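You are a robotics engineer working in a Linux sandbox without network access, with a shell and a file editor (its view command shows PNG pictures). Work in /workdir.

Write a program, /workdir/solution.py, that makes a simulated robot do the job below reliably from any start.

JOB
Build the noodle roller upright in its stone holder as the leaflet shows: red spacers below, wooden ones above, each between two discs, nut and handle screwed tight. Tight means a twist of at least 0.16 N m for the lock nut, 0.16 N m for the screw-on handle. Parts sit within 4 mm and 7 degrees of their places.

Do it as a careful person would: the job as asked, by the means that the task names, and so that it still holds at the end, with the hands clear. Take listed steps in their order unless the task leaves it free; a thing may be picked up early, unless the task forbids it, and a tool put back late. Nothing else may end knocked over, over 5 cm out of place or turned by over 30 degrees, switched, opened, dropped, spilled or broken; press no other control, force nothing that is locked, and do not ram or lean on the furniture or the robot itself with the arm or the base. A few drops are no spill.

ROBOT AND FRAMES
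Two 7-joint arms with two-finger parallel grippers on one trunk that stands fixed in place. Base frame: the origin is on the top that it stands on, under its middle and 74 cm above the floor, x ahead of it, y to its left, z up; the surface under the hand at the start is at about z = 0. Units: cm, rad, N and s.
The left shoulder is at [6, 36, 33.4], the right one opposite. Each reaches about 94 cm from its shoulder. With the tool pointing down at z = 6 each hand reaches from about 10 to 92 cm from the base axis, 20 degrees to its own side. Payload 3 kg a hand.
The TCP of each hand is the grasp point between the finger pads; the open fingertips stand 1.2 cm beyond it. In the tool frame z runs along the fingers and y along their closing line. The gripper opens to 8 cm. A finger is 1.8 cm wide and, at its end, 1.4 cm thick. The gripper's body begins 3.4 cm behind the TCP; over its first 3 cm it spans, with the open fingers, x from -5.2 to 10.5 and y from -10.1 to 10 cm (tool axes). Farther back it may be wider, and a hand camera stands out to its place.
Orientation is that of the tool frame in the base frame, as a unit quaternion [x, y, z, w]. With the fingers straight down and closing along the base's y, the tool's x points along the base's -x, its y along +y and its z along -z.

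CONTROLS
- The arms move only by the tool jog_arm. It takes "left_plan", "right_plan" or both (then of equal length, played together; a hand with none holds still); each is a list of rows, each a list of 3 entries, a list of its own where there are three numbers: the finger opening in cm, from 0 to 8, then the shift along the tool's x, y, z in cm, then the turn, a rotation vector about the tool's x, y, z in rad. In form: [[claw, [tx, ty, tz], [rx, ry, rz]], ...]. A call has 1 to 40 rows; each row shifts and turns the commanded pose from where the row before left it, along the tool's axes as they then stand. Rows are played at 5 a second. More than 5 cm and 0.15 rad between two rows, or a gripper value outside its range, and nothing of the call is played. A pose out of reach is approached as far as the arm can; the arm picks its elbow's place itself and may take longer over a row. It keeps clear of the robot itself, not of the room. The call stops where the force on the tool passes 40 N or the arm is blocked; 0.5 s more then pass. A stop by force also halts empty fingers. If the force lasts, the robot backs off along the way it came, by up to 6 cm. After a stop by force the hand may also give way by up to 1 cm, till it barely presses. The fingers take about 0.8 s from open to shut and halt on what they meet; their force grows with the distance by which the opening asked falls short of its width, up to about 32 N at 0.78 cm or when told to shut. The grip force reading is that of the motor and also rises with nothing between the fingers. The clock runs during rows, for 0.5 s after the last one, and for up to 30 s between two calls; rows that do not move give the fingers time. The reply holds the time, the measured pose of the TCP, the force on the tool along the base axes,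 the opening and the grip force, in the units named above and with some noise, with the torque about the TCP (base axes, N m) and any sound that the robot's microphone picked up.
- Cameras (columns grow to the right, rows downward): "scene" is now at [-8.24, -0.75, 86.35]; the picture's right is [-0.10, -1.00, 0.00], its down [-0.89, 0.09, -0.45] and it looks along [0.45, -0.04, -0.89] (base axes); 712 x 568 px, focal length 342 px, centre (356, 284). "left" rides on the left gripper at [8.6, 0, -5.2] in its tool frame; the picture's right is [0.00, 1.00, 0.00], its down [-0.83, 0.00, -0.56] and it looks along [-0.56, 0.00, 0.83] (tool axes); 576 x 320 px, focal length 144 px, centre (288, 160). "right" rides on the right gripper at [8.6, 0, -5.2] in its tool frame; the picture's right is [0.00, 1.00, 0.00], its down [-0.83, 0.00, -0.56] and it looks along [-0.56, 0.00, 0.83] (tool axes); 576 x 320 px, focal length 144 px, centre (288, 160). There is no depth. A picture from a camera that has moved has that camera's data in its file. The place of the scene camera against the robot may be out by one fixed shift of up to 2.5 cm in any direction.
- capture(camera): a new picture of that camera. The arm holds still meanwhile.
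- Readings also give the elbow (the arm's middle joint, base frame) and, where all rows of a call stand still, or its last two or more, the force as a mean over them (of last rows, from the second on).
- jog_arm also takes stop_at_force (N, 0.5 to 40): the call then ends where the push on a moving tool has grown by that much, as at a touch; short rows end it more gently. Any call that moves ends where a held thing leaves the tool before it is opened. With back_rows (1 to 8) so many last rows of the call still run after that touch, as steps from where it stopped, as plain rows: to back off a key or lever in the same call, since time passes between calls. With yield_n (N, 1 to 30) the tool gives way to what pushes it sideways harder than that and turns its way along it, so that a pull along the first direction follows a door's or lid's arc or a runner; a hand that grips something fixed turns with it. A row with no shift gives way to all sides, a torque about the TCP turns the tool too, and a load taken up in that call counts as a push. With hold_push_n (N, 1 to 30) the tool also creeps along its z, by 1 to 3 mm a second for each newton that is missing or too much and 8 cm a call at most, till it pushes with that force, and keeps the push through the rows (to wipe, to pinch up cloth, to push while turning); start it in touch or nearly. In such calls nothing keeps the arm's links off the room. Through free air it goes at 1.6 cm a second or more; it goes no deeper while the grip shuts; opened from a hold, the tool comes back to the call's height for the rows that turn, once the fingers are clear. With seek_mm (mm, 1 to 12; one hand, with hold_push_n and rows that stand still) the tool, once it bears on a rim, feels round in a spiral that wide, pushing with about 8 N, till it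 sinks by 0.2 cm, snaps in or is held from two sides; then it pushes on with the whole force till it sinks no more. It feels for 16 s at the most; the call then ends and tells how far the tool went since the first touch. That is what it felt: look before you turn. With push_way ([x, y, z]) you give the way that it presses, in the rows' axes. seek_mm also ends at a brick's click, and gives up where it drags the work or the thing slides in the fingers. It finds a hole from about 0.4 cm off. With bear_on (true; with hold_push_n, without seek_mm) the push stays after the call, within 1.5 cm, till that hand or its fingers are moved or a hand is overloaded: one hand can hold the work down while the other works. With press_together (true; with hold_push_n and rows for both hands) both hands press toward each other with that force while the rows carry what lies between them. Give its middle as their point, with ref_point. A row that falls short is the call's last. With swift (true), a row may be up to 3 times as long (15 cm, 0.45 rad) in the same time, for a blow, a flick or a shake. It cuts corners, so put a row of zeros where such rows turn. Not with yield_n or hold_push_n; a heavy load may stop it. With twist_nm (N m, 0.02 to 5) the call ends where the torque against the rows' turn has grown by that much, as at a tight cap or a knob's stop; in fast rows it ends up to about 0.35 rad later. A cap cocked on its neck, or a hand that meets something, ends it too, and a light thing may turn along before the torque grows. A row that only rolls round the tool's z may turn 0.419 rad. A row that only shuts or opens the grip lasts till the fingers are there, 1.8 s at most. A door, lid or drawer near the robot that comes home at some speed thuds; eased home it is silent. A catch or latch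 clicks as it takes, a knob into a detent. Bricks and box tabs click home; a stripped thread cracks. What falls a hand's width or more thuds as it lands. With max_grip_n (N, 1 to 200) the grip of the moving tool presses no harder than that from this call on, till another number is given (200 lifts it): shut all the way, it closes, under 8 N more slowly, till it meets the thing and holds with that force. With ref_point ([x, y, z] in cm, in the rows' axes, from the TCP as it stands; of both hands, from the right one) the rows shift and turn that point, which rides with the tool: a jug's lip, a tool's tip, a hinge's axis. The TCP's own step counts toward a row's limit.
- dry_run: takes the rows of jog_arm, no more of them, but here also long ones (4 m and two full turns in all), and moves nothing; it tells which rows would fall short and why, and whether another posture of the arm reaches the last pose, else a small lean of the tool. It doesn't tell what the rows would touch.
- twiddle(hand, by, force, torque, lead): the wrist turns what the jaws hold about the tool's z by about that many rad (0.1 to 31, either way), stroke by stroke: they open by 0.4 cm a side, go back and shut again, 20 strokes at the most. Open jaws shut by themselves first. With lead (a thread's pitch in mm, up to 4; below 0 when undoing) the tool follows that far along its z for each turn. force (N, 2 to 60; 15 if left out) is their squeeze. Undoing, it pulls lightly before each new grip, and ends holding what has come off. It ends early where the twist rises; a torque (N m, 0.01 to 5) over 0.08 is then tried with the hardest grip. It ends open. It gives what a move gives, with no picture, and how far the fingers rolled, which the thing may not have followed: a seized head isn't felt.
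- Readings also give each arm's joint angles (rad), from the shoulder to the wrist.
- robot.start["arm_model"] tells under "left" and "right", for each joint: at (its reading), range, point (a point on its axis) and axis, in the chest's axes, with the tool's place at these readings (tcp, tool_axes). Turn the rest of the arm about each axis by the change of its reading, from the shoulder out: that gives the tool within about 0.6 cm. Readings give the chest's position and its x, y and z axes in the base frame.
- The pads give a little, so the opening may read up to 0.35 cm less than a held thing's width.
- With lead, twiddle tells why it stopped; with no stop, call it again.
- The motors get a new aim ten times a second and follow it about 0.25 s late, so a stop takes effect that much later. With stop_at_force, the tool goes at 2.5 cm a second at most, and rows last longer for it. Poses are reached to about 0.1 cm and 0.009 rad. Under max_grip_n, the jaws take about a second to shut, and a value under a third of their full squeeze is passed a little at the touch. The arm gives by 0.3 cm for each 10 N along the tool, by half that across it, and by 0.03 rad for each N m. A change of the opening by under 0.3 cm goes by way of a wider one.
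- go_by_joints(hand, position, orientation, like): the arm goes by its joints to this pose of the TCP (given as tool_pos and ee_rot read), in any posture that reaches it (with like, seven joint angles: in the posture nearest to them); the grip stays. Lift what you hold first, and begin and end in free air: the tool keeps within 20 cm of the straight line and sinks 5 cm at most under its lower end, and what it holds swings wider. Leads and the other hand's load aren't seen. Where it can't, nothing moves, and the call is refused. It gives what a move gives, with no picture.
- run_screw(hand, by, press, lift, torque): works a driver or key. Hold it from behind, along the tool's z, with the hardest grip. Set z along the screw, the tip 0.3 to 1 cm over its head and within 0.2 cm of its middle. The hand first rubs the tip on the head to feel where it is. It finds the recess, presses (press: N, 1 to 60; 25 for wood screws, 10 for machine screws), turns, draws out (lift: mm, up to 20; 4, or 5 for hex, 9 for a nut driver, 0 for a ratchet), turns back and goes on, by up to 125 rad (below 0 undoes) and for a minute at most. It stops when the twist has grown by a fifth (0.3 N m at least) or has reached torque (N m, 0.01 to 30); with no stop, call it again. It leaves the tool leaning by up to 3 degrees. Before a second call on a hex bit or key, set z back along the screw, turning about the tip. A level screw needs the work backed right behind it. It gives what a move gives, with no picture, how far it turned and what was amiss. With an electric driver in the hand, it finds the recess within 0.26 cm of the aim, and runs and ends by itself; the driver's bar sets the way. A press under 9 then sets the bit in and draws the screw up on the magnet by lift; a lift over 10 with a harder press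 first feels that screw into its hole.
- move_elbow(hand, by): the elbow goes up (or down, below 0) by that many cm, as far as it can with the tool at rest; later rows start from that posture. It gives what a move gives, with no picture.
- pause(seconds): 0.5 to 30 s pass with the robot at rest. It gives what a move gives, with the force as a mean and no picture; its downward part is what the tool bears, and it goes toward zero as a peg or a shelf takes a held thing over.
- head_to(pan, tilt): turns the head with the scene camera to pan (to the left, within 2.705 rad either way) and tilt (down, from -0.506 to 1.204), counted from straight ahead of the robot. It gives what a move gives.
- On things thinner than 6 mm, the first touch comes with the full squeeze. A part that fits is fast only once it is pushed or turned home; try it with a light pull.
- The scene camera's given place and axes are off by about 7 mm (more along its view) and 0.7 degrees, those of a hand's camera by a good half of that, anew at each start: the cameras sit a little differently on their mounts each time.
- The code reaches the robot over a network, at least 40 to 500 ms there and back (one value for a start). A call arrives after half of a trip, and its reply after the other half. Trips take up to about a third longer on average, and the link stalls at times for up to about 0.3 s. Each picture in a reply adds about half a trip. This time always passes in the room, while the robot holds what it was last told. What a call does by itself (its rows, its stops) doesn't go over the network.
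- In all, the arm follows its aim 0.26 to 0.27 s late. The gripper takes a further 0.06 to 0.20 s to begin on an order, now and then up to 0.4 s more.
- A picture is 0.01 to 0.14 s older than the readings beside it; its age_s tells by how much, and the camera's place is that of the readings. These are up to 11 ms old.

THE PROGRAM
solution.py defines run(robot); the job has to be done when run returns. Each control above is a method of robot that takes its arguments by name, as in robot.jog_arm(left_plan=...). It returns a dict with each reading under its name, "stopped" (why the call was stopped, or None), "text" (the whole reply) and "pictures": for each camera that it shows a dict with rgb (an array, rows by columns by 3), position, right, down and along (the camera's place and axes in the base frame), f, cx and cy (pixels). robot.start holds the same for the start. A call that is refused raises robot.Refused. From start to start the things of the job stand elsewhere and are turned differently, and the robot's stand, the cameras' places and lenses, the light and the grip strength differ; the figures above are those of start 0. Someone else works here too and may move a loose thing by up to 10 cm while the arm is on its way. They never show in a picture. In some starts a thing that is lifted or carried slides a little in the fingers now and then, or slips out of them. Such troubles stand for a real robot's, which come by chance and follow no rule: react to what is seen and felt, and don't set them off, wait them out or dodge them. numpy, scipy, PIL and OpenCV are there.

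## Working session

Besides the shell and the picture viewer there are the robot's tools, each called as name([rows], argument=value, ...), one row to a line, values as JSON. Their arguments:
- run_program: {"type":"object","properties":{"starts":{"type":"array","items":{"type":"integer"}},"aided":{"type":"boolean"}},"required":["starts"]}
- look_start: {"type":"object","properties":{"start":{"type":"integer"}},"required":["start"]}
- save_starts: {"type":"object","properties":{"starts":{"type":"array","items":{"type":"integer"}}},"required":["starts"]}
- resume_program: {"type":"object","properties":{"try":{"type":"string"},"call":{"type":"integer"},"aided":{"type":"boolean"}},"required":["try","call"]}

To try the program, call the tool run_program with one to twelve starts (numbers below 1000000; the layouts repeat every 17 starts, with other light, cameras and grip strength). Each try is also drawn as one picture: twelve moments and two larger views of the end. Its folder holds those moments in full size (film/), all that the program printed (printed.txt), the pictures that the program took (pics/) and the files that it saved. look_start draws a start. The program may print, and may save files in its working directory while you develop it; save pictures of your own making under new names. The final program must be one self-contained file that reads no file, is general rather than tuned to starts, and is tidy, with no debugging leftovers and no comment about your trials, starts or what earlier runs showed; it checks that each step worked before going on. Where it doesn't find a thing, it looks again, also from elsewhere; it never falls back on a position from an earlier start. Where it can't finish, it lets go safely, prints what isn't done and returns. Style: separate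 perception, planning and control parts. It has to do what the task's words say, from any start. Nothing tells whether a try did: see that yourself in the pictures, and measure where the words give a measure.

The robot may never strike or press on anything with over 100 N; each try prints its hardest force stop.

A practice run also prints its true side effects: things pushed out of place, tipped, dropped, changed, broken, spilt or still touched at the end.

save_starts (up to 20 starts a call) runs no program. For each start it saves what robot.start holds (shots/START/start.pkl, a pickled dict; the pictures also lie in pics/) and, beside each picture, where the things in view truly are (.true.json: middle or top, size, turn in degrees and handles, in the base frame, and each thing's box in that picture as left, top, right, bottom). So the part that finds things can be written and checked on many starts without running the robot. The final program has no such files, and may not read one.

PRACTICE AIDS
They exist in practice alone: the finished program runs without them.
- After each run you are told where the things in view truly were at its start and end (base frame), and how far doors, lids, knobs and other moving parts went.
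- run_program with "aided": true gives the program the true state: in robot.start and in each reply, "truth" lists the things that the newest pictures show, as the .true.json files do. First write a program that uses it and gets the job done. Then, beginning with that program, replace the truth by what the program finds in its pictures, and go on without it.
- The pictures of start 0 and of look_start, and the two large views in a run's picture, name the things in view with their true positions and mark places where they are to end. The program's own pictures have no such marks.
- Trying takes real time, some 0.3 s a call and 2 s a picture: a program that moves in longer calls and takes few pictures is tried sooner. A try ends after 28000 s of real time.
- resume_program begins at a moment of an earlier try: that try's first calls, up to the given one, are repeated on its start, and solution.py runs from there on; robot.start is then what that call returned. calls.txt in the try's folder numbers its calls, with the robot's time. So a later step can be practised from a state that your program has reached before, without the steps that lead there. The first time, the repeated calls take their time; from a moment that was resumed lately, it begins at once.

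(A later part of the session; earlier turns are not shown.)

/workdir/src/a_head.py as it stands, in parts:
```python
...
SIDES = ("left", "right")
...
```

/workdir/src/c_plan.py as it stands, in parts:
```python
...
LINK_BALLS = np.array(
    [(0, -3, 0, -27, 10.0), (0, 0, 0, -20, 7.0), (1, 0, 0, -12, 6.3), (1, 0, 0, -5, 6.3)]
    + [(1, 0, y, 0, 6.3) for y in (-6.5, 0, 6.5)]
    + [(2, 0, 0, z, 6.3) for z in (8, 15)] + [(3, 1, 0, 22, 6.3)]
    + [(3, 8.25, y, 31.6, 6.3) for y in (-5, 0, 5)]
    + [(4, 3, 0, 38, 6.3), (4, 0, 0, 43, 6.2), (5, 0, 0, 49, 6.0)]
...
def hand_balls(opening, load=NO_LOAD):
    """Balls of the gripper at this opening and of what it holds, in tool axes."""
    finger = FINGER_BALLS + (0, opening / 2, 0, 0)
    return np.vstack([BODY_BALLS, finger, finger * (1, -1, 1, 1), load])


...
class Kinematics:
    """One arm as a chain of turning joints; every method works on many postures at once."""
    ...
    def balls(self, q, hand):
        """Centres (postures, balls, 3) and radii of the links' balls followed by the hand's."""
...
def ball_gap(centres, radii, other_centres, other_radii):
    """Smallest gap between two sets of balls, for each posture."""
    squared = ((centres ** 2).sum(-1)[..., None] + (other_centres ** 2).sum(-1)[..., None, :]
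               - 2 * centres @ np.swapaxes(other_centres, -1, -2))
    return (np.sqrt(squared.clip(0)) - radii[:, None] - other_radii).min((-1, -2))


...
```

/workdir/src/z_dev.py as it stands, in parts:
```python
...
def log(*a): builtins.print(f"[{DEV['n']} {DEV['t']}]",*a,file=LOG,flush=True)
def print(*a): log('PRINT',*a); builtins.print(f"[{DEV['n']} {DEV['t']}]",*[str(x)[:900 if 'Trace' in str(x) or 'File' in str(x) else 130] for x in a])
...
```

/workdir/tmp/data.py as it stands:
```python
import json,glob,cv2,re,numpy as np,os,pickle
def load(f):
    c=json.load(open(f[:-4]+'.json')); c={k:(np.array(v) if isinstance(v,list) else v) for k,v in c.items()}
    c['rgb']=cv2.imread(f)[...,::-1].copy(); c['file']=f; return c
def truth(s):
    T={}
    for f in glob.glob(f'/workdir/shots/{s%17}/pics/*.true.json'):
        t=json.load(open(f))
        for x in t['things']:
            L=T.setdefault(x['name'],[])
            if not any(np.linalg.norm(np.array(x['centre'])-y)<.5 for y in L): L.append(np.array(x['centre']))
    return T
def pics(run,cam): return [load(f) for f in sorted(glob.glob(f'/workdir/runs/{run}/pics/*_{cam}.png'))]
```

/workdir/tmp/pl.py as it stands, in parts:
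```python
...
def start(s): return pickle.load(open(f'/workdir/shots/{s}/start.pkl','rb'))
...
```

```bash
cd /workdir && cat src/b_see.py
```

```text
# ======================================================================================
# Perception
# ======================================================================================

# The mix of red, green and blue in which each colour stands out; for greys, plain brightness.
TONES = {"red": (1, -0.5, -0.5), "green": (-0.8, 1, -0.2), "gold": (0.4, 0.6, -1), "wood": (0.7, 0.3, -0.8),
         "steel": (0.3, 0.4, 0.3), "stone": (0.3, 0.4, 0.3)}
GREYS = ("steel", "stone")
TABLE = np.mgrid[10:48:1.5, -45:40:1.5, 0:1].reshape(3, -1).T


def sample(image, pixels):
    """Values of an image between its pixels."""
    return ndimage.map_coordinates(image, np.moveaxis(pixels[..., ::-1], -1, 0), order=1, mode="nearest")


class Picture:
    """One picture of a hand's camera. `mount` is the camera's shift and turn against its stated
    place; it is shared by all pictures of that camera, so a better value improves them all."""
    COARSE = 4

    def __init__(self, shot, mount, balls):
        self.stated = Pose(np.array(shot["position"], float),
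                           Rotation.from_matrix(np.array([shot["right"], shot["down"], shot["along"]]).T).as_matrix())
        self.mount, self.focal, self.middle = mount, shot["f"], np.array([shot["cx"], shot["cy"]]) - 0.5
        self.size = np.array(shot["rgb"].shape[1::-1])
        self.robot_depth = self._depth_of(*balls)
        self.rgb = self._balanced(shot["rgb"].astype(np.float32))
        self.maps = {}

    def camera(self, mount=None):
        mount = self.mount if mount is None else mount
        return Pose(self.stated.to_base(mount[:3]), self.stated.R @ turn(mount[3:]))

    def project(self, points, mount=None):
        local = self.camera(mount).to_tool(points)
        return self.middle + self.focal * local[..., :2] / local[..., 2:].clip(0.5)

    def rays(self, pixels):
        flat = (pixels - self.middle) / self.focal
        return unit(np.concatenate([flat, np.ones_like(flat[..., :1])], -1)) @ self.camera().R.T

    def inside(self, pixels, border=2):
        return ((pixels >= border) & (pixels < self.size - 1 - border)).all(-1)

    def sees(self, points, wedges=()):
        """Whether points are in the picture and hidden neither by the robot nor by the leaflet."""
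        camera, pixels = self.camera(), self.project(points)
        lines = points - camera.p
        cells = (np.clip(pixels, 0, self.size - 1) / self.COARSE).astype(int)
        clear = np.linalg.norm(lines, axis=-1) < self.robot_depth[cells[..., 1], cells[..., 0]]
        for normals, offsets in wedges:
            slope = lines @ normals.T
            share = (offsets - normals @ camera.p) / np.where(slope == 0, 1e-9, slope)
            clear &= np.where(slope < 0, share, 0).max(-1) > np.where(slope >= 0, share, 1).min(-1).clip(None, 1)
        return clear & self.inside(pixels) & (lines @ camera.R[:, 2] > 1.5)

    def _depth_of(self, centres, radii):
        grid = np.stack(np.meshgrid(*(np.arange(0, n, self.COARSE) + self.COARSE / 2 for n in self.size)), -1)
        offsets = centres - self.camera().p
        outside = np.linalg.norm(offsets, axis=1) > radii + 1
        along = self.rays(grid) @ offsets[outside].T
        hit = (along > 0) & ((offsets[outside] ** 2).sum(1) - along ** 2 < radii[outside] ** 2)
        return np.where(hit, along, np.inf).min(-1)

    def _balanced(self, rgb):
        """The picture with the table turned neutral grey."""
        pixels = self.project(TABLE[self.sees(TABLE)]).round().astype(int)
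        table = rgb[pixels[:, 1], pixels[:, 0]] if len(pixels) > 60 else rgb[::4, ::4].reshape(-1, 3)
        logs = np.log(table + 4)
        return rgb / np.exp(np.median(logs - logs[:, 1:2], 0))

    def tone(self, colour):
        if ("tone", colour) not in self.maps:
            self.maps["tone", colour] = ndimage.gaussian_filter(self.rgb @ np.float32(TONES[colour]), 0.7)
        return self.maps["tone", colour]

    def edges(self):
        """Edge directions as doubled angles, with a length from 0 (flat) to 1 (sharp)."""
        if "edges" not in self.maps:
            down, right = np.gradient(self.tone("steel"))
            slope = right + 1j * down
            self.maps["edges"] = ndimage.gaussian_filter(slope ** 2 / (np.abs(slope) ** 2 + 12), 0.7)
        return self.maps["edges"]

    def mask(self, colour):
        """1 where the picture has this colour, else 0."""
        if ("mask", colour) not in self.maps:
            logs = np.log(ndimage.gaussian_filter(self.rgb, (0.6, 0.6, 0)) + 4)
            a, b = logs[..., 0] - logs[..., 1], logs[..., 1] - logs[..., 2]
            masks = {"red": a - 1.5 * b.clip(0) > 0.3, "green": (a < -0.2) & (b > 0),
                     "gold": (b > 0.42) & (b > 2.1 * a) & (a > -0.05),
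                     "wood": (a > 0.04) & (a < 0.4) & (b > 0.12) & (b < 0.6) & (b > 1.1 * a) & (b < 3 * a)}
            self.maps.update({("mask", name): mask.astype(np.float32) for name, mask in masks.items()})
        return self.maps["mask", colour]


def trace(corners, spacing):
    """Evenly spaced points on a closed convex curve and their outward normals."""
    hull = cv2.convexHull(corners.astype(np.float32))[:, 0].astype(float)
    steps = np.roll(hull, -1, 0) - hull
    lengths = np.linalg.norm(steps, axis=1).clip(1e-6)
    ends = np.cumsum(lengths)
    count = int(np.clip(ends[-1] / spacing, 12, 110))
    marks = (np.arange(count) + 0.5) * ends[-1] / count
    side = np.searchsorted(ends, marks)
    along = steps[side] / lengths[side, None]
    return hull[side] + along * (marks - ends[side] + lengths[side])[:, None], along[:, ::-1] * (1, -1)


def outline(picture, thing):
    """Pixels and normals of a thing's edges, and which of them belong to its silhouette."""
    kind = thing.kind
    curves = [trace(picture.project(np.vstack([thing.ring(*ring) for ring in kind.rings])), 1.2)]
    height = (picture.camera().p - thing.centre) @ thing.axis
    if abs(height) > kind.length / 2 + 1:
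        faces = [trace(picture.project(thing.ring(np.sign(height) * kind.length / 2, r)), 1.2) for r in kind.face]
        hull = curves[0][0].astype(np.float32)
        for pixels, normals in faces:
            depth = np.array([cv2.pointPolygonTest(hull, tuple(pixel), True) for pixel in pixels])
            curves.append((pixels[depth > 1.2], normals[depth > 1.2]))
    pixels, normals = (np.vstack(part) for part in zip(*curves))
    return pixels, normals, np.arange(len(pixels)) < len(curves[0][0])


@dataclass
class Sighting:
    """Where the middle of a thing lies in a picture; `weight` turns a pixel error into standard errors."""
    picture: Picture
    pixel: np.ndarray
    weight: np.ndarray
    support: float

    def error(self, centre, mount=None):
        return self.weight @ (self.picture.project(centre, mount) - self.pixel)


def edge_strength(picture, colour, pixels, normals, rim):
    """How sharp an edge crosses each normal, from 0 to 1; a coloured rim has to fall off outward."""
    def slope(image):
        return sample(image, pixels - 0.7 * normals) - sample(image, pixels + 0.7 * normals)

    strength = np.abs(slope(picture.tone("steel")))
    if colour not in GREYS:
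        strength = np.where(rim, slope(picture.tone(colour)).clip(0), 0.5 * strength)
    return strength * picture.inside(pixels)


def sight(picture, thing, reach, wedges=()):
    """Finds a thing's outline within `reach` cm of where it is expected; None if it is not there."""
    if not picture.sees(thing.centre, wedges):
        return None
    pixels, normals, rim = outline(picture, thing)
    scale = picture.focal / picture.camera().to_tool(thing.centre)[2]
    wave = 0.2 * scale if thing.kind is DISC else 0.0
    span = max(reach * scale, 1.5)
    steps = np.linspace(-span, span, min(2 * int(span) + 3, 45))
    shifts = np.stack(np.meshgrid(steps, steps), -1).reshape(-1, 2)
    strength = edge_strength(picture, thing.kind.colour, pixels + shifts[:, None], normals, rim)
    scores = (strength / (strength + 10)).mean(1).reshape(len(steps), -1)
    scores = ndimage.gaussian_filter(scores, 0.5 * wave / (steps[1] - steps[0]), mode="nearest").ravel()
    shift = shifts[np.argmax(scores * (1 - 0.15 * (shifts ** 2).sum(1) / span ** 2))]
    middle = picture.project(thing.centre)
    stretch = (normals[:, :, None] * (pixels - middle)[:, None]).reshape(-1, 4)
    design = np.column_stack([normals, rim, stretch])
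    prior = np.r_[0.3, 0.3, 2.0, np.full(4, 60.0 if thing.kind is DISC else 1000.0)]
    fit = np.r_[shift, np.zeros(5)]
    for width in (2.5, 1.8, 1.5):
        offsets = np.linspace(-1, 1, 25) * (width + 1.5 * wave)
        start = pixels + fit[:2] + (design[:, 2:] @ fit[2:])[:, None] * normals
        strength = edge_strength(picture, thing.kind.colour, start + offsets[:, None, None] * normals, normals, rim)
        peak = strength.max(0).clip(1e-3)
        crest = (strength - 0.7 * peak).clip(0) * (np.abs(offsets[:, None] - offsets[strength.argmax(0)]) < 1.2)
        found = offsets @ crest / crest.sum(0).clip(1e-6)
        trust = peak ** 2 / (peak ** 2 + 25) * (strength[[0, -1]].max(0) < 0.95 * peak)
        step = np.zeros(7)
        for _ in range(4):
            weights = trust / (1 + ((found - design @ step) / (0.6 + wave)) ** 2)
            normal = design.T @ (weights[:, None] * design) + np.diag(prior)
            step = np.linalg.solve(normal, design.T @ (weights * found) - prior * np.r_[0, 0, fit[2:]])
        fit += step
    information = np.linalg.inv(np.linalg.inv(normal)[:2, :2] * (0.8 + wave) ** 2 + 0.15 ** 2 * np.eye(2))
    return Sighting(picture, middle + fit[:2], np.linalg.cholesky(information).T, weights.mean())


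def locate(thing, pictures, ways, wedges=(), support=0.35):
    """Moves a thing to where the pictures show it; None if they do not.
    Each row of `ways` is a direction in which it may be off, as long as its likely error."""
    ways, found = np.array(ways, float), thing
    for reach in (2 * np.linalg.norm(ways, axis=1).max(), 0.25):
        sightings = [sight(picture, found, reach, wedges) for picture in pictures]
        sightings = [sighting for sighting in sightings if sighting and sighting.support > support]
        if not sightings:
            return None

        def errors(x):
            return np.concatenate([sighting.error(thing.centre + x @ ways) for sighting in sightings] + [x])

        found = thing.at(thing.centre + least_squares(errors, np.zeros(len(ways)), loss="soft_l1", f_scale=2).x @ ways)
    return found


def level(doubt):
    """The ways in which a thing at a known height may be off."""
    return doubt * np.array([EX, EY])


def calibrate(things, pictures, wedges=()):
    """Improves the cameras' mounts and the things' places until all pictures agree.
    The things stand at known heights, and the pictures look at them from several sides."""
    mounts = list({id(picture.mount): picture.mount for picture in pictures}.values())
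    spread = np.tile([0.25, 0.25, 0.5, 0.006, 0.006, 0.006], len(mounts))
    for reach in (1.0, 0.4):
        seen = [(k, [id(m) for m in mounts].index(id(picture.mount)), sight(picture, thing, reach, wedges))
                for picture in pictures for k, thing in enumerate(things)
                if picture.focal * thing.kind.radius / np.linalg.norm(thing.centre - picture.stated.p) > 4
                and picture.sees(thing.ring(thing.kind.length / 2, thing.kind.radius, 8), wedges).all()]
        seen = [entry for entry in seen if entry[2] and entry[2].support > 0.6]
        before = np.array([thing.centre for thing in things])

        def errors(x):
            trial, shifts = x[:len(spread)].reshape(-1, 6), x[len(spread):].reshape(-1, 2)
            centres = before + np.column_stack([shifts, np.zeros(len(shifts))])
            return np.concatenate([sighting.error(centres[k], trial[m]) for k, m, sighting in seen]
                                  + [x[:len(spread)] / spread, 0.3 * shifts.ravel()])

        x = least_squares(errors, np.r_[np.ravel(mounts), np.zeros(2 * len(things))], loss="soft_l1",
                          f_scale=1.5, x_scale=np.r_[spread, np.full(2 * len(things), 0.3)], max_nfev=15).x
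        for mount, better in zip(mounts, x[:len(spread)].reshape(-1, 6)):
            mount[:] = better
        for thing, shift in zip(things, x[len(spread):].reshape(-1, 2)):
            thing.centre = thing.centre + (*shift, 0)


def table_grid(height, step, around=None, radius=0.0):
    """Points at one height over the whole table, or within `radius` of a point."""
    if around is None:
        return np.mgrid[4:67:step, -66:48:step, height:height + 0.5].reshape(3, -1).T
    offsets = np.mgrid[-radius:radius + 1e-6:step, -radius:radius + 1e-6:step, 0:1].reshape(3, -1).T
    return offsets + (*around[:2], height)


def vote(pictures, centres, radius, wedges, score):
    """The mean of score(picture, centres) over the pictures that show each centre, near ones first."""
    total, weights = np.zeros(len(centres)), np.full(len(centres), 0.05)
    for picture in pictures:
        seen = picture.sees(centres, wedges)
        size = picture.focal * radius / np.linalg.norm(centres[seen] - picture.stated.p, axis=1)
        weight = ((size - 1.5) / 5).clip(0, 1)
        total[seen] += weight * score(picture, centres[seen])
        weights[seen] += weight
    return total / weights


def colour_score(kind, axis):
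    """Scores how well a patch of the kind's colour fills its silhouette and no more."""
    low, high = kind.rings[0][0], kind.rings[-1][0]
    angles = np.arange(12)[:, None, None] * np.pi / 6 + 0.1

    def score(picture, centres):
        rays = centres - picture.stated.p
        first = unit(np.cross(rays, axis + 1e-3 * EX))
        ways = np.cos(angles) * first + np.sin(angles) * unit(np.cross(rays, first))
        along = (ways @ axis)[..., None]
        middle = centres + (low + high) / 2 * axis
        rim = kind.radius * unit(ways - along * axis) + (high - low) / 2 * np.tanh(4 * along) * axis
        margin = 0.35 + 1.5 * np.linalg.norm(rays, axis=1, keepdims=True) / picture.focal
        mask = picture.mask(kind.colour)
        inner = sample(mask, picture.project(middle + np.array([0.8, 0.55])[:, None, None, None] * rim))
        return inner.mean((0, 1)) - 0.8 * sample(mask, picture.project(middle + rim + margin * ways)).mean(0)

    return score


def edge_score(*curves):
    """Scores how well edges run along some curves, each given as points from the centre."""
    def score(picture, centres):
        total = 0.0
        for curve in curves:
            pixels = picture.project(centres[:, None] + curve)
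            steps = np.diff(pixels, axis=1) @ (1, 1j)
            edges = sample(picture.edges(), (pixels[:, 1:] + pixels[:, :-1]) / 2)
            total -= (edges * np.exp(-2j * np.angle(steps))).real.mean(1) / len(curves)
        return total

    return score


def face_score(kind):
    """Scores the rings on the top face of an upright grey thing."""
    rings = [Thing(kind, np.zeros(3)).ring(kind.length / 2, radius, count)
             for radius, count in zip(kind.face, (12, 24))]
    return edge_score(*(np.vstack([ring, ring[:1]]) for ring in rings))


def best_apart(scores, centres, floor, apart, count):
    """Numbers of the best-scoring centres that lie apart from each other."""
    chosen, scores = [], scores.copy()
    while len(chosen) < count and len(scores) and scores.max() > floor:
        chosen.append(int(np.argmax(scores)))
        scores[np.linalg.norm((centres - centres[chosen[-1]])[:, :2], axis=1) < apart] = -1
    return chosen


def rest_poses(kind):
    """The heights and axes at which a loose part can rest."""
    if kind is DISC:
        return [(PEG_HEIGHT, UP), (kind.length / 2, UP)]
    lying = [(kind.radius, heading(angle)) for angle in np.arange(12) * np.pi / 12]
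    return lying if kind is GRIP else [(kind.length / 2, UP)] + lying


def clear_of(grid, taken):
    return grid[rod_distance(grid, [rod for thing in taken for rod in thing.rods()]) > 0.6]


def find_coloured(kind, pictures, wedges, count, taken=(), like=None):
    """Up to `count` parts of one kind, the clearest first, away from the things already taken.
    With `like`, only those that lie near that thing and rest as it does."""
    def coloured(picture, points):
        return sample(ndimage.maximum_filter(picture.mask(kind.colour), 3), picture.project(points))

    places, scores, things = {}, [], []
    for number, (height, axis) in enumerate(rest_poses(kind)):
        if like and (abs(height - like.centre[2]) > 0.5 or like.upright != (axis[2] > 0.7)):
            continue
        if height not in places:
            grid = table_grid(height, 0.35, like and like.centre, 3.0)
            places[height] = clear_of(grid[vote(pictures, grid, kind.radius, wedges, coloured) > 0.45], taken)
        unusual = 0.05 * (number > 0 and kind is not GRIP)
        votes = vote(pictures, places[height], kind.radius, wedges, colour_score(kind, axis)) - unusual
        for k in best_apart(votes, places[height], 0.4, 2.0, count + 3):
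            scores.append(votes[k])
            things.append(Thing(kind, places[height][k], axis))
    centres = np.array([thing.centre for thing in things])
    apart = max(1.8 * kind.radius, 0.7 * kind.length)
    return [things[k] for k in best_apart(np.array(scores), centres, 0.4, apart, count)]


def find_grey(kind, pictures, wedges, taken=(), around=None):
    """The holder or the nut, away from the things already taken; None if nothing looks like it."""
    grid = clear_of(table_grid(kind.length / 2, 0.3 if kind is NUT else 0.5, around, 3.0), taken)
    scores = vote(pictures, grid, kind.radius, wedges, face_score(kind))
    return Thing(kind, grid[np.argmax(scores)]) if len(grid) and scores.max() > 0.25 else None


def find_spindle(pictures, wedges, like=None):
    """The lying spindle: a green grip with a straight shaft leading from it."""
    best, found = 0.3, None
    for grip in find_coloured(GRIP, pictures, wedges, 2, like=like and like.piece(GRIP, GRIP_AT)):
        grip = locate(grip, pictures, level(0.4), wedges) or grip
        bearing = np.arctan2(grip.axis[1], grip.axis[0])
        for angle in bearing + np.add.outer([0, np.pi], np.radians(np.arange(-16, 16.1, 0.6))).ravel():
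            axis = unit(heading(angle) + SPINDLE_SLOPE * UP)
            spindle = Thing(SPINDLE, grip.centre - GRIP_AT * axis, axis)
            sides = [np.linspace(-7, 12, 20)[:, None] * axis + side * heading(angle + np.pi / 2)
                     for side in (-0.45, 0.45)]
            score = vote(pictures, spindle.centre[None], GRIP.radius, wedges, edge_score(*sides))[0]
            if score > best:
                best, found = score, spindle
    grip = found and locate(found.piece(GRIP, GRIP_AT), pictures, [0.8 * found.axis * (1, 1, 0)], wedges)
    return grip.piece(SPINDLE, -GRIP_AT) if grip else found


def find_leaflet(pictures):
    """The leaflet as a wedge, found by its pale foot on the dark table; None if that does not show."""
    def score(picture, feet):
        brightness = np.log(picture.tone("steel").clip(0) + 10)
        above, ahead = (feet[:, None] + line + band * way for way in (0.36 * back + UP, -back))
        contrast = sample(brightness, picture.project(above)) - sample(brightness, picture.project(ahead))
        seen = picture.sees(above) & picture.sees(ahead)
        return ((contrast / 0.4).clip(-1, 1) * seen) @ signs, seen @ np.abs(signs)

    places = np.r_[np.linspace(-0.49, 0.49, 22), -0.55, -0.52, 0.52, 0.55]
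    signs = np.where(np.abs(places) < 0.5, 1.0, -0.5)
    foot, yaw = np.array([52.0, -8.0, 0.0]), 0.0
    for band, step, span, turns in ((1.6, 1.0, 28, np.linspace(-0.4, 0.4, 21)), (0.9, 0.3, 1.8, np.linspace(-0.05, 0.05, 9))):
        grid, trials = table_grid(0.0, step, foot, span), []
        grid = grid[(grid[:, 0] > 36) & (grid[:, 0] < 66)]
        for angle in yaw + turns:
            back, line = heading(angle), LEAFLET_WIDTH * places[:, None] * heading(angle + np.pi / 2)
            total, seen = np.sum([score(picture, grid) for picture in pictures], 0)
            trials.append((total / (seen + 10), angle))
        top = max(scores.max() for scores, _ in trials)
        foot = np.vstack([grid[scores > top - 0.015] for scores, _ in trials]).mean(0)
        yaw = np.mean([angle for scores, angle in trials if scores.max() > top - 0.015])
    return leaflet_wedge(foot, yaw) if top > 0.35 else None


def find_near(thing, pictures, wedges, others):
    """A loose thing again, close to where it was; None if it is gone."""
    if thing.kind is SPINDLE:
        found = find_spindle(pictures, wedges, thing)
        along = found and (found.centre - thing.centre) @ found.axis
        return found and found.at(found.centre - along * (abs(along) < 2) * found.axis)
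    if thing.kind.colour in GREYS:
        rough = find_grey(thing.kind, pictures, wedges, others, thing.centre)
    else:
        rough = next(iter(find_coloured(thing.kind, pictures, wedges, 1, others, thing)), None)
    return rough and locate(rough, pictures, level(0.3), wedges)


def find_tip(tip, pictures, doubt):
    """The standing spindle's tip near where it was; None if it does not show."""
    thread = locate(Thing(THREAD, tip - THREAD.length / 2 * UP), pictures, level(doubt))
    return thread and thread.centre + THREAD.length / 2 * UP


def find_held(held, pose, picture):
    """A held part again, in tool axes; None if it does not show."""
    across = np.cross(pose.R[:, 1], pose.R @ held.axis)
    found = locate(held.carried(pose), [picture], [0.4 * across, 0.05 * pose.R[:, 1]])
    return found and found.carried(pose.inverse())


def share_coloured(picture, colours, points):
    """The share of the points that show one of the colours."""
    return np.max([sample(picture.mask(colour), picture.project(points)) for colour in colours], 0).mean()


@dataclass
class Layout:
    """Where things stand. `tip` is known once the spindle stands; `mounted` is what it carries."""
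    leaflet: tuple = None
    holder: Thing = None
    loose: list = field(default_factory=list)
    tip: np.ndarray = None
    mounted: list = field(default_factory=list)

    def wanted(self):
        """How many parts of each kind should lie about."""
        return Counter(STACK + [NUT, HANDLE] + [SPINDLE] * (self.tip is None)) - Counter(self.mounted)

    def missing(self):
        return self.wanted() - Counter(thing.kind for thing in self.loose)

    def stack_top(self):
        return COLLAR_TOP + sum(kind.length for kind in self.mounted)

    def wedges(self):
        """What may hide a loose part."""
        wedges = [self.leaflet, column(self.holder.centre, HOLDER.radius, HOLDER.length)]
        if self.tip is not None:
            wedges += [column(self.tip, DISC.radius + 0.4, self.stack_top() + WOOD.length)]
        return wedges

    def others(self, thing):
        return [other for other in self.loose if other is not thing]

    def survey(self, high, low=()):
        """Finds everything afresh in pictures from high up and, if there are any, from lower down."""
        pictures = [*high, *low]
        self.leaflet = find_leaflet(high) or self.leaflet
        holder = self.leaflet and find_grey(HOLDER, pictures, [self.leaflet])
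        if holder is None:
            return False
        holder = locate(holder, pictures, level(0.5), [self.leaflet]) or holder
        if self.tip is not None and np.linalg.norm(holder.centre - self.holder.centre) > 0.6:
            self.tip = self.tip + holder.centre - self.holder.centre
        self.holder, wanted = holder, self.wanted()
        wedges = self.wedges()
        found = [find_spindle(pictures, wedges)] if wanted[SPINDLE] else []
        for kind in (DISC, RED, WOOD, HANDLE):
            found += find_coloured(kind, pictures, wedges, wanted[kind], [holder, *filter(None, found)])
        if wanted[NUT]:
            found.append(find_grey(NUT, pictures, wedges, [holder, *filter(None, found)]))
        self.loose = [thing if thing.kind is SPINDLE else locate(thing, pictures, level(0.3), wedges) or thing
                      for thing in filter(None, found)]
        return True

    def disturbed(self, picture):
        """Whether the picture shows bare table where a coloured part should lie."""
        for thing in self.loose:
            body = thing.piece(GRIP, GRIP_AT) if thing.kind is SPINDLE else thing
            points = body.ring(0.2 * body.kind.length, 0.7 * body.kind.radius, 12)
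            size = picture.focal * body.kind.radius / np.linalg.norm(body.centre - picture.stated.p)
            if body.kind.colour not in GREYS and size > 4 and picture.sees(points, self.wedges()).all():
                if share_coloured(picture, ("red", "green", "gold", "wood"), points) < 0.1:
                    return True
        return False

    def shows_on_top(self, picture, kind):
        """Whether a part of this kind lies on top of the stack."""
        top = Thing(kind, np.r_[self.tip[:2], self.stack_top() + kind.length])
        points = top.ring(0.0, 1.9 if not self.mounted else 1.05, 24)
        near = (points - top.centre) @ (picture.stated.p - top.centre) > 0
        return share_coloured(picture, [kind.colour], points[near]) > 0.4
```

```bash
cd /workdir && cat tmp/pl.py tmp/p11.py tmp/p13.py; cat tmp/cl.py; ls runs; nproc; free -g
```

```text
from lib import *
def start(s): return pickle.load(open(f'/workdir/shots/{s}/start.pkl','rb'))
def tj(s):
    T={}
    for f in glob.glob(f'/workdir/shots/{s%17}/pics/*.true.json'):
        for x in json.load(open(f))['things']:
            L=T.setdefault(x['name'],[])
            if not any(np.linalg.norm(np.array(x['centre'])-y['centre'])<.5 for y in L): L.append(x)
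    return T
if 0:
    for s in range(17):
        T=tj(s); print(s,{k:len(v) for k,v in T.items()})
        for k in T:
            if 'spindle' in k or 'leaflet' in k or 'holder' in k: print('    ',k,{a:b for a,b in T[k][0].items() if a not in('name','box')})
HOLD={1:(36.5,-3.5),3:(36.5,-13.5),4:(36.5,-8.5),9:(36.5,-3.5),10:(36.5,-8.5),11:(36.5,-13.5),16:(36.5,-3.5)}
QR={"left":np.array([-0.05,-0.59,0.04,2.64,0.03,1.09,-1.94]),"right":np.array([0.88,-1.01,-0.96,2.54,-0.78,1.41,-1.36])}
def layout_of(s):
    f=f'/workdir/tmp/lay{s}.pkl'
    if not os.path.exists(f):
        st=start(s); K={d:Kinematics(st,d) for d in SIDES}
        B=[K[d].balls(np.array([st[d+'_joint angles']]),hand_balls(8.)) for d in SIDES]
        balls=(np.vstack([b[0][0] for b in B]),np.concatenate([b[1] for b in B]))
        Ps=[Picture(st['pictures'][d],np.zeros(6),balls) for d in SIDES]
        leaf=find_leaflet(Ps); h=leaf and find_grey(HOLDER,Ps,[leaf])
        pickle.dump((leaf,h and h.centre),open(f,'wb'))
    leaf,h=pickle.load(open(f,'rb')); T=tj(s)
    L=Layout(leaflet=leaf,holder=h is not None and Thing(HOLDER,h))
    if s in HOLD: L.holder=Thing(HOLDER,np.r_[HOLD[s],2.5])
    L.loose=[t for t in things(s) if t.kind is not HOLDER]
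    x=T['roller spindle'][0]; 
    L.loose.append(Thing(SPINDLE,np.array(x['centre']),unit(heading(np.radians(x['yaw']+103))+SPINDLE_SLOPE*UP)))
    return L
from pl import *
H={1:(31.5,1.5),4:(36.5,-18.5),3:(36.5,-18.5),9:(36.5,-8.5),11:(36.5,-18.5),10:(41.5,1.5)}
QR={'left':np.array([-0.05,-0.59,0.04,2.64,0.03,1.09,-1.94]),'right':np.array([0.14,-0.58,-0.38,2.6,-0.23,1.1,-1.82])}
for s in range(17):
    L=layout_of(s)
    if s in H: L.holder=Thing(HOLDER,np.r_[H[s],2.5])
    st=start(s); K={d:Kinematics(st,d) for d in SIDES}
    t=time.time(); moves=grasp_moves(L,SPINDLE); out=''
    for d,o in (SIDES,SIDES[::-1]):
        c,r=K[o].balls(QR[o][None],hand_balls(8.))
        P=Planner(K[d],room_of(L),hand_balls(3.5),(c[0],r))
        R=P.ranked(moves,QR[d])
        for m,q in R[:12]:
            if P.path(QR[d],q,5.) or P.path(QR[d],q,2.5):
                out+=f'{d} cost {m.cost:.2f} off {m.offset} lean {m.goal.R[2,0]:.2f} rise {m.entry.p[2]-m.goal.p[2]:.0f} gaps {np.ravel(P.gaps(q[None]))} q {q}'; break
        if out: break
    print(s,len(moves),out,round(time.time()-t,1))
from pl import *
import re
st=start(0); K={d:Kinematics(st,d) for d in SIDES}
link=None
def table(d,q,w=6.8):
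    c,r=K[d].balls(np.array([q]),hand_balls(w)); link=np.r_[LINK_BALLS[:,0],np.full(len(hand_balls(w)),8)]
    return np.array([ball_gap(c[:,link==a],r[link==a],c[:,link==b],r[link==b])[0] for a,b in PAIRS])
PAIRS=[(8,0),(8,1),(8,2),(7,0),(7,1),(6,1),(6,2),(5,1),(5,2),(8,5)]
print('                ',PAIRS)
for n,q in (('ok',[1.26,-.92,-1.39,2.83,-1.21,1.04,-3.02]),('refused',[1.5,-0.98,-1.61,2.92,-1.44,0.98,-3.49]),('blocked',[1.33,-0.38,-1.31,2.95,-0.95,0.48,-3.64]),('blocked soon',[0.72,0.22,-1.57,2.86,-2.45,-0.35,-2.03]),('ok',[-0.53,-0.2,1.05,3.,0.64,0.29,-2.19])):
    print(f'{n:14}',table('right',q).round(1))
A=[]
for f in glob.glob('/workdir/runs/01[789]*/log.txt'):
    for l in open(f):
        m=re.search(r'TRAVEL (\w+) .* cost [\d.]+ q \[(.*)\]',l)
        if m: A.append(np.r_[table(m[1],np.array(m[2].split(),float)),np.array(m[2].split(),float)])
A=np.array(A); print(len(A)); print(np.sort(A[:,:10],0)[:6].round(1)); print(np.sort(A[:,13])[-8:])
import sys,re
run=sys.argv[1]; a=int(sys.argv[2]); b=int(sys.argv[3]); keep=sys.argv[4] if len(sys.argv)>4 else ''
for l in open(f'/workdir/runs/{run}/log.txt'):
    m=re.match(r'\[(\d+) ([\d.]+)\] (.*)',l)
    if not m or not a<=int(m[1])<=b: continue
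    t=m[3]
    if t.startswith(('      ','LOOK')): continue
    t=re.sub(r"\{'stop_at_force': ([\d.]+)\}",r'sf',t); t=re.sub(r"\{'twist_nm': ([\d.]+)\}",r'tw',t)
    t=re.sub(r'\[["\']stopped in row (\d+) \(\w+ hand\): (the force on the tool changed|.{0,50}).*',lambda m:f'STOP{m[1]} '+('' if 'changed' in m[2] else m[2]),t)
    t=t.replace(', ',' ').replace('  ',' ')
    if 'T' not in keep: t=re.sub(r' T \[[^\]]*\]','',t)
    if 'q' not in keep: t=re.sub(r' q \[[^\]]*\] g \S+','',t)
    print(m[1],t.strip()[:170])
002_start0
003_start0
004_start0
005_start0
006_start0
007_start0
008_start0
009_start0
010_start0
011_start0
012_start0
013_start0
014_start0
015_start1
015_start10
015_start11
015_start12
015_start2
015_start3
015_start4
015_start5
015_start6
015_start7
015_start8
015_start9
016_start7
017_start1
017_start10
017_start13
017_start2
017_start4
017_start7
018_start0
018_start2
018_start4
018_start7
019_start0
2
               total        used        free      shared  buff/cache   available
Mem:               3           0           3           0           0           3
Swap:              0           0           0
```

View /workdir/start0/pics/000_scene.png

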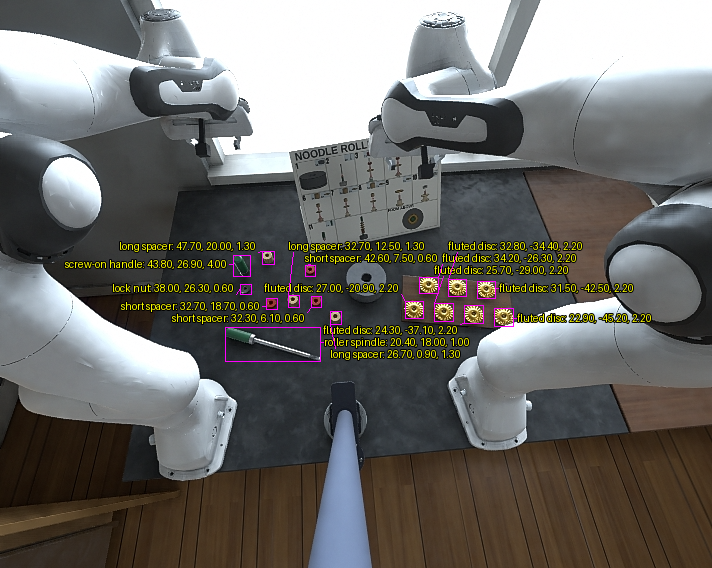

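```bash
cd /workdir && grep -h DRY runs/019_start0/log.txt | cut -c1-600; grep -h -i "refused" runs/01[789]*/log.txt | sed 's/\[[^]]*\]//g' | cut -c1-170 | sort | uniq -c | sort -rn | head; cat tmp/lib.py; python3 tmp/cl.py 019_start0 85 140 | cut -c1-150
```

```text
[94 197.4] DRY ['stopped', 'text', 'right hand would fall short', 'truth', 'pictures'] right hand would fall short: row 1 (row 1: the arm would meet the robot's body; short by 6.8 cm and 0.0 rad; another posture of the arm reaches the last pose)
[139 284.5] DRY ['stopped', 'text', 'every row is in reach', 'truth', 'pictures'] every row is in reach
[147 299.5] DRY ['stopped', 'text', 'every row is in reach', 'truth', 'pictures'] every row is in reach
[166 340.3] DRY ['stopped', 'text', 'every row is in reach', 'truth', 'pictures'] every row is in reach
[175 357.4] DRY ['stopped', 'text', 'every row is in reach', 'truth', 'pictures'] every row is in reach
    533  REFUSED go_by_joints right  it found no way there; nothing moved
     70  REFUSED go_by_joints left  it found no way there; nothing moved
      1  REAL 242 cpu 15 {'capture': array(), 'jog_arm': array(), 'refused': array(), 'go_by_joints': array(), 'dry_run': array()}
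import sys,os,time; sys.path.insert(0,'/workdir/tmp')
from data import *
for f in ('a_head','b_see','c_plan'): exec(compile(open(f'/workdir/src/{f}.py').read(),f,'exec'))
np.set_printoptions(suppress=True,linewidth=200,precision=2)
CAM=Pose(np.array([8.6,0,-5.2]),np.array([[0,1,0],[-.83,0,-.56],[-.56,0,.83]]).T)
CAM.R=Rotation.from_matrix(CAM.R).as_matrix()
def tool_of(c):
    R=np.array([c['right'],c['down'],c['along']]).T@CAM.R.T
    return Pose(c['position']-R@CAM.p,R)
def mk(c,mount,opening=8):
    T=tool_of(c); b=hand_balls(opening)
    P=Picture(c,mount,(T.to_base(b[:,:3]),b[:,3])); P.file=c['file']; P.tool=T; P.raw=c['rgb']; return P
KN={'fluted disc':DISC,'short spacer':RED,'long spacer':WOOD,'lock nut':NUT,'screw-on handle':HANDLE,'stone holder':HOLDER}
ZC={DISC:2.2,RED:.625,WOOD:1.25,NUT:.55,HANDLE:4,HOLDER:2.5}
def things(s):
    return [Thing(KN[k],np.array([c[0],c[1],ZC[KN[k]]])) for k,L in truth(s).items() if k in KN for c in L]
def tile(P,thing,sg=None,half=None,size=200):
    px,n,rim=outline(P,thing); c=P.project(thing.centre)
    sh=0 if sg is None else sg.pixel-c
    half=half or max(np.abs(px-c).max()*1.4,10); k=size/2/half
    M=np.array([[k,0,size/2-k*c[0]],[0,k,size/2-k*c[1]]])
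    im=cv2.warpAffine(np.ascontiguousarray(P.raw[...,::-1]),M,(size,size),flags=cv2.INTER_CUBIC)
    im=np.clip(im*1.3,0,255).astype('u1')
    for p in px+sh: cv2.circle(im,tuple((M@np.r_[p,1]).round().astype(int).tolist()),1,(255,0,255),-1) if 0 else im.__setitem__(tuple(np.clip((M@np.r_[p,1]).round().astype(int),0,size-1)[::-1]),(255,0,255))
    cv2.putText(im,os.path.basename(P.file)[:-4]+('' if sg is None else f' {sg.support:.2f}'),(2,12),0,.4,(0,255,255))
    return im
def mont(ims,cols,out='/workdir/tmp/a.png'):
    ims=list(ims)
    while len(ims)%cols: ims.append(np.zeros_like(ims[0]))
    cv2.imwrite(out,np.vstack([np.hstack(ims[k:k+cols]) for k in range(0,len(ims),cols)]))
KINDS={k.name:k for k in (DISC,RED,WOOD,NUT,HANDLE,SPINDLE,HOLDER)}
def looks(run,pick=lambda l:True):
    L=pickle.load(open(f'/workdir/runs/{run}/looks.pkl','rb')); last={l['side']:l['mount'] for l in L}
    fs=sorted(f for f in glob.glob(f'/workdir/runs/{run}/pics/*.png') if not os.path.basename(f).startswith('000')); out=[]
    fs.sort(key=lambda f:int(os.path.basename(f).split('_')[0]))
    for l,f in zip(L,fs):
        l['pose']=Pose(*l['pose']); l['held']=l['held'] and Thing(KINDS[l['held'][0]],*l['held'][1:])
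        if not pick(l): continue
        assert l['side'] in f,(f,l['side'])
        c=load(f); P=Picture(c,last[l['side']],l['balls']); P.file=f; P.raw=c['rgb']; P.l=l; P.run=run; out.append(P)
    return out
def true(P,name): return [x for x in P.l['truth'] if x['name']==name]
85 STEP part 1 of the stack (disc)
87 r jog 1 [42.01 -45.98 33.01] F [0.5 0.1 -1.0] w 6.8
88 REFUSED go_by_joints right [ 34.27 -26.34  9.7 ] it found no way there; nothing moved
89 r go_  [41.48 -39.68 21.16] F [0.1 0.1 0.7] w 6.8
90 REFUSED go_by_joints right [ 34.27 -26.34  9.7 ] it found no way there; nothing moved
91 r go_  [39.19 -33.62 15.1] F [-0.2 0.0 -0.2] w 6.8
92 REFUSED go_by_joints right [ 34.27 -26.34  9.7 ] it found no way there; nothing moved
93 r jog 9 [35.31 -27.69 10.7] F [0.6 -0.6 -0.1] w 6.8 ["right hand out of reach approached as far as the arm can: row 7 (row 7: the arm would meet th
94 DRY ['stopped' 'text' 'right hand would fall short' 'truth' 'pictures'] right hand would fall short: row 1 (row 1: the arm would meet the robot's b
94 TRAVEL right 0.2s of 1247 cost 0.0 q [ 1.33 -0.38 -1.31 2.95 -0.95 0.48 -3.64]
95 NEAR disc [ 34.28 -26.34  2.2 ] moved [ 0.01 -0.  0. ] true[34.2 -26.3 2.2] tilt 0 err[ 0.08 -0.04 0. ]
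96 r jog 2 [35.32 -27.7 10.72] F [0.4 0.5 -1.0] w 6.8
97 r jog 17 sf [35.32 -27.7 10.72] F [-0.4 1.1 0.2] w 6.8 ["right hand out of reach approached as far as the arm can: row 1 (row 1: the arm would meet
98 r jog 4 [35.32 -27.7 10.72] F [0.4 0.4 0.4] w 6.8 ["right hand out of reach approached as far as the arm can: row 1 (row 1: the arm would meet the 
99 r jog 4 [35.32 -27.7 10.72] F [0.2 0.0 0.4] w 6.8 ["right hand out of reach approached as far as the arm can: row 1 (row 1: the arm would meet the 
100 r jog 4 [35.32 -27.7 10.72] F [0.4 -0.6 -0.4] w 6.8 ["right hand out of reach approached as far as the arm can: row 1 (row 1: the arm would meet t
101 r jog 2 [35.31 -27.77 10.62] F [0.2 0.7 0.0] w 0.01
101 PRINT Setback in part 1 of the stack (disc): the disc is not in the fingers
102 l jog 3 [42.0 36.05 33.01] F [-0.4 0.7 -0.5] w 4.83
103 r jog 3 [35.3 -27.77 10.61] F [-0.2 -0.9 0.4] w 4.81
103 TRAVEL left 0.0s of 9 cost 0.0 q [-1.83 1.28 2.15 2.55 -0.94 1.62 -1.1 ]
104 r go_  [41.95 -46.02 33.0] F [0.9 1.1 0.0] w 4.81
104 TRAVEL right 0.0s of 9 cost 0.0 q [ 0.41 -0.67 -0.62 2.59 -0.41 1.15 -1.68]
106 SURVEY True 2.6s pics 2+0 missing {} holder [36.51 -8.5  2.5 ] [-46.56 64.7  0.7  41.3  26.5 ]
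107 l go_  [41.62 14.24 21.93] F [-0.2 -1.3 0.5] w 4.83
107 TRAVEL left 0.1s of 49 cost 0.4 q [-1.14 1.24 1.79 2.52 -1.2  1.42 -1.35]
109 l go_  [36.9 13.1 14.01] F [-0.4 0.2 0.8] w 4.83
109 TRAVEL left 0.2s of 56 cost 0.0 q [-1.1  1.23 1.59 2.65 -1.38 1.28 -0.04]
111 l go_  [34.25 12.32 17.62] F [0.5 0.5 -1.5] w 4.83
111 TRAVEL left 0.1s of 55 cost 0.0 q [-1.15 1.09 1.74 2.7 -1.21 1.21 1.53]
113 l go_  [36.91 10.07 16.7] F [0.2 0.4 -0.6] w 4.83
113 TRAVEL left 0.1s of 38 cost 0.4 q [-1.03 0.99 1.66 2.6 -1.18 1.12 -3.21]
115 l go_  [28.39 16.01 12.9] F [-0.6 -0.1 0.5] w 4.83
116 l go_  [49.83 37.82 36.57] F [-1.0 0.6 0.1] w 4.83
117 l go_  [41.96 36.0 32.99] F [-0.3 -0.3 0.3] w 4.83
117 TRAVEL left 0.1s of 9 cost 0.0 q [-0.05 -0.59 0.05 2.64 0.03 1.09 -1.94]
119 r go_  [37.72 -30.14 26.04] F [0.1 0.9 0.4] w 4.81
119 TRAVEL right 0.2s of 57 cost 0.4 q [ 1.34 -1.31 -1.08 2.77 -1.03 1.49 -2.13]
121 REFUSED go_by_joints right [ 36.06 -29.44 14.54] it found no way there; nothing moved
122 r go_  [37.57 -30.1 20.0] F [0.5 0.5 0.5] w 4.81
123 REFUSED go_by_joints right [ 36.06 -29.44 14.54] it found no way there; nothing moved
124 r jog 9 [36.01 -29.48 14.57] F [-0.4 0.3 0.1] w 4.81
124 TRAVEL right 0.1s of 51 cost 1.0 q [ 1.2 -0.72 -1.25 2.93 -1.05 0.81 -3.39]
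126 r go_  [23.71 -25.13 37.48] F [-0.3 -0.3 0.9] w 4.81
126 TRAVEL right 0.1s of 60 cost 3.2 q [ 0.26 -1.25 0.2  2.84 0.19 1.54 0.72]
128 r go_  [43.46 -46.17 15.36] F [-1.2 0.6 -0.2] w 4.81
129 r go_  [37.41 -38.82 9.66] F [1.1 -0.4 -0.1] w 4.81
130 REFUSED go_by_joints right [ 35.6 -30.52 13.66] it found no way there; nothing moved
131 r jog 5 [35.67 -30.47 13.74] F [-0.3 -0.9 0.3] w 4.81
131 TRAVEL right 0.2s of 60 cost 1.0 q [-2.04 0.6  1.95 2.96 -0.98 0.68 -0.33]
133 r go_  [42.04 -46.04 32.97] F [-1.2 -0.7 0.2] w 4.81
133 TRAVEL right 0.0s of 9 cost 0.0 q [-2.18 1.1  2.15 2.53 -0.84 1.48 -1.3 ]
134 SURVEY True 6.4s pics 2+8 missing {} holder [36.53 -8.49 2.5 ] [-46.67 64.81 -0.11 42.11 26.5 ]
136 r jog 1 [42.05 -46.03 32.97] F [0.3 -0.1 0.4] w 6.85
137 REFUSED go_by_joints right [ 34.28 -26.33  9.7 ] it found no way there; nothing moved
138 r jog 13 [34.24 -26.45 9.62] F [0.2 0.4 -0.1] w 6.85
139 DRY ['stopped' 'text' 'every row is in reach' 'truth' 'pictures'] every row is in reach
139 TRAVEL right 0.1s of 1248 cost 0.0 q [-1.8  0.27 1.88 2.98 -0.83 0.34 -1.21]
140 NEAR disc [ 34.27 -26.34  2.2 ] moved [-0.01 -0.01 0. ] true[34.2 -26.3 2.2] tilt 0 err[ 0.07 -0.04 0. ]
```

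```bash
cd /workdir && cat > tmp/p14.py <<'E'
from pl import *
import re
st=start(0); K={d:Kinematics(st,d) for d in SIDES}
PAIRS=[(8,0),(8,1),(8,2),(7,0),(7,1),(6,1),(6,2),(5,1),(5,2),(4,1),(4,2),(8,5)]
def table(d,q,w=6.8):
    c,r=K[d].balls(np.array([q]),hand_balls(w)); link=np.r_[LINK_BALLS[:,0],np.full(len(hand_balls(w)),8)]
    return np.array([ball_gap(c[:,link==a],r[link==a],c[:,link==b],r[link==b])[0] for a,b in PAIRS])
print(PAIRS)
B=[];A=[];J=[]
for f in sorted(glob.glob('/workdir/runs/01[5-9]*/log.txt')):
    for l in open(f):
        m=re.search(r'\]\s+([lr]) (go_|jog).* w ([\d.]+) q \[([^\]]*)\](.*)',l)
        if not m: continue
        d='left' if m[1]=='l' else 'right'; q=np.array(m[4].split(),float); t=np.r_[table(d,q,float(m[3])),q]
        if 'would meet' in m[5] or 'blocked' in m[5] or 'out of reach' in m[5] or 'robot' in m[5]:
            if not B or np.abs(B[-1][1]-t).max()>.3: B.append((f[14:26]+l[:6]+d[0]+' '+m[5][-110:].strip(),t))
        elif m[2]=='go_': A.append(t)
        else: J.append(t)
for n,t in B: print(t.round(1),n[:20],n[-75:])
for X in (A,J):
    X=np.array(X); print(len(X)); print(np.sort(X[:,:12],0)[[0,2,5,10,20,40]].round(1))
E
cd tmp && python3 p14.py
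```

```text
[(8, 0), (8, 1), (8, 2), (7, 0), (7, 1), (6, 1), (6, 2), (5, 1), (5, 2), (4, 1), (4, 2), (8, 5)]
[14.1 14.4 24.2 20.8 15.1  6.3 15.1  1.7  7.3 12.7  5.9  4.8  1.3 -0.4 -1.3  3.  -1.   0.5 -3.6] 019_start0/l[93 19r  ow 7: the arm would meet the robot's body; short by 0.6 cm and 0.052 rad)"]
30Traceback (most recent call last):
  File "/workdir/tmp/p14.py", line 21, in <module>
    X=np.array(X); print(len(X)); print(np.sort(X[:,:12],0)[[0,2,5,10,20,40]].round(1))
                                        ~~~~~~~~~~~~~~~~~~~^^^^^^^^^^^^^^^^^^
IndexError: index 40 is out of bounds for axis 0 with size 30
```

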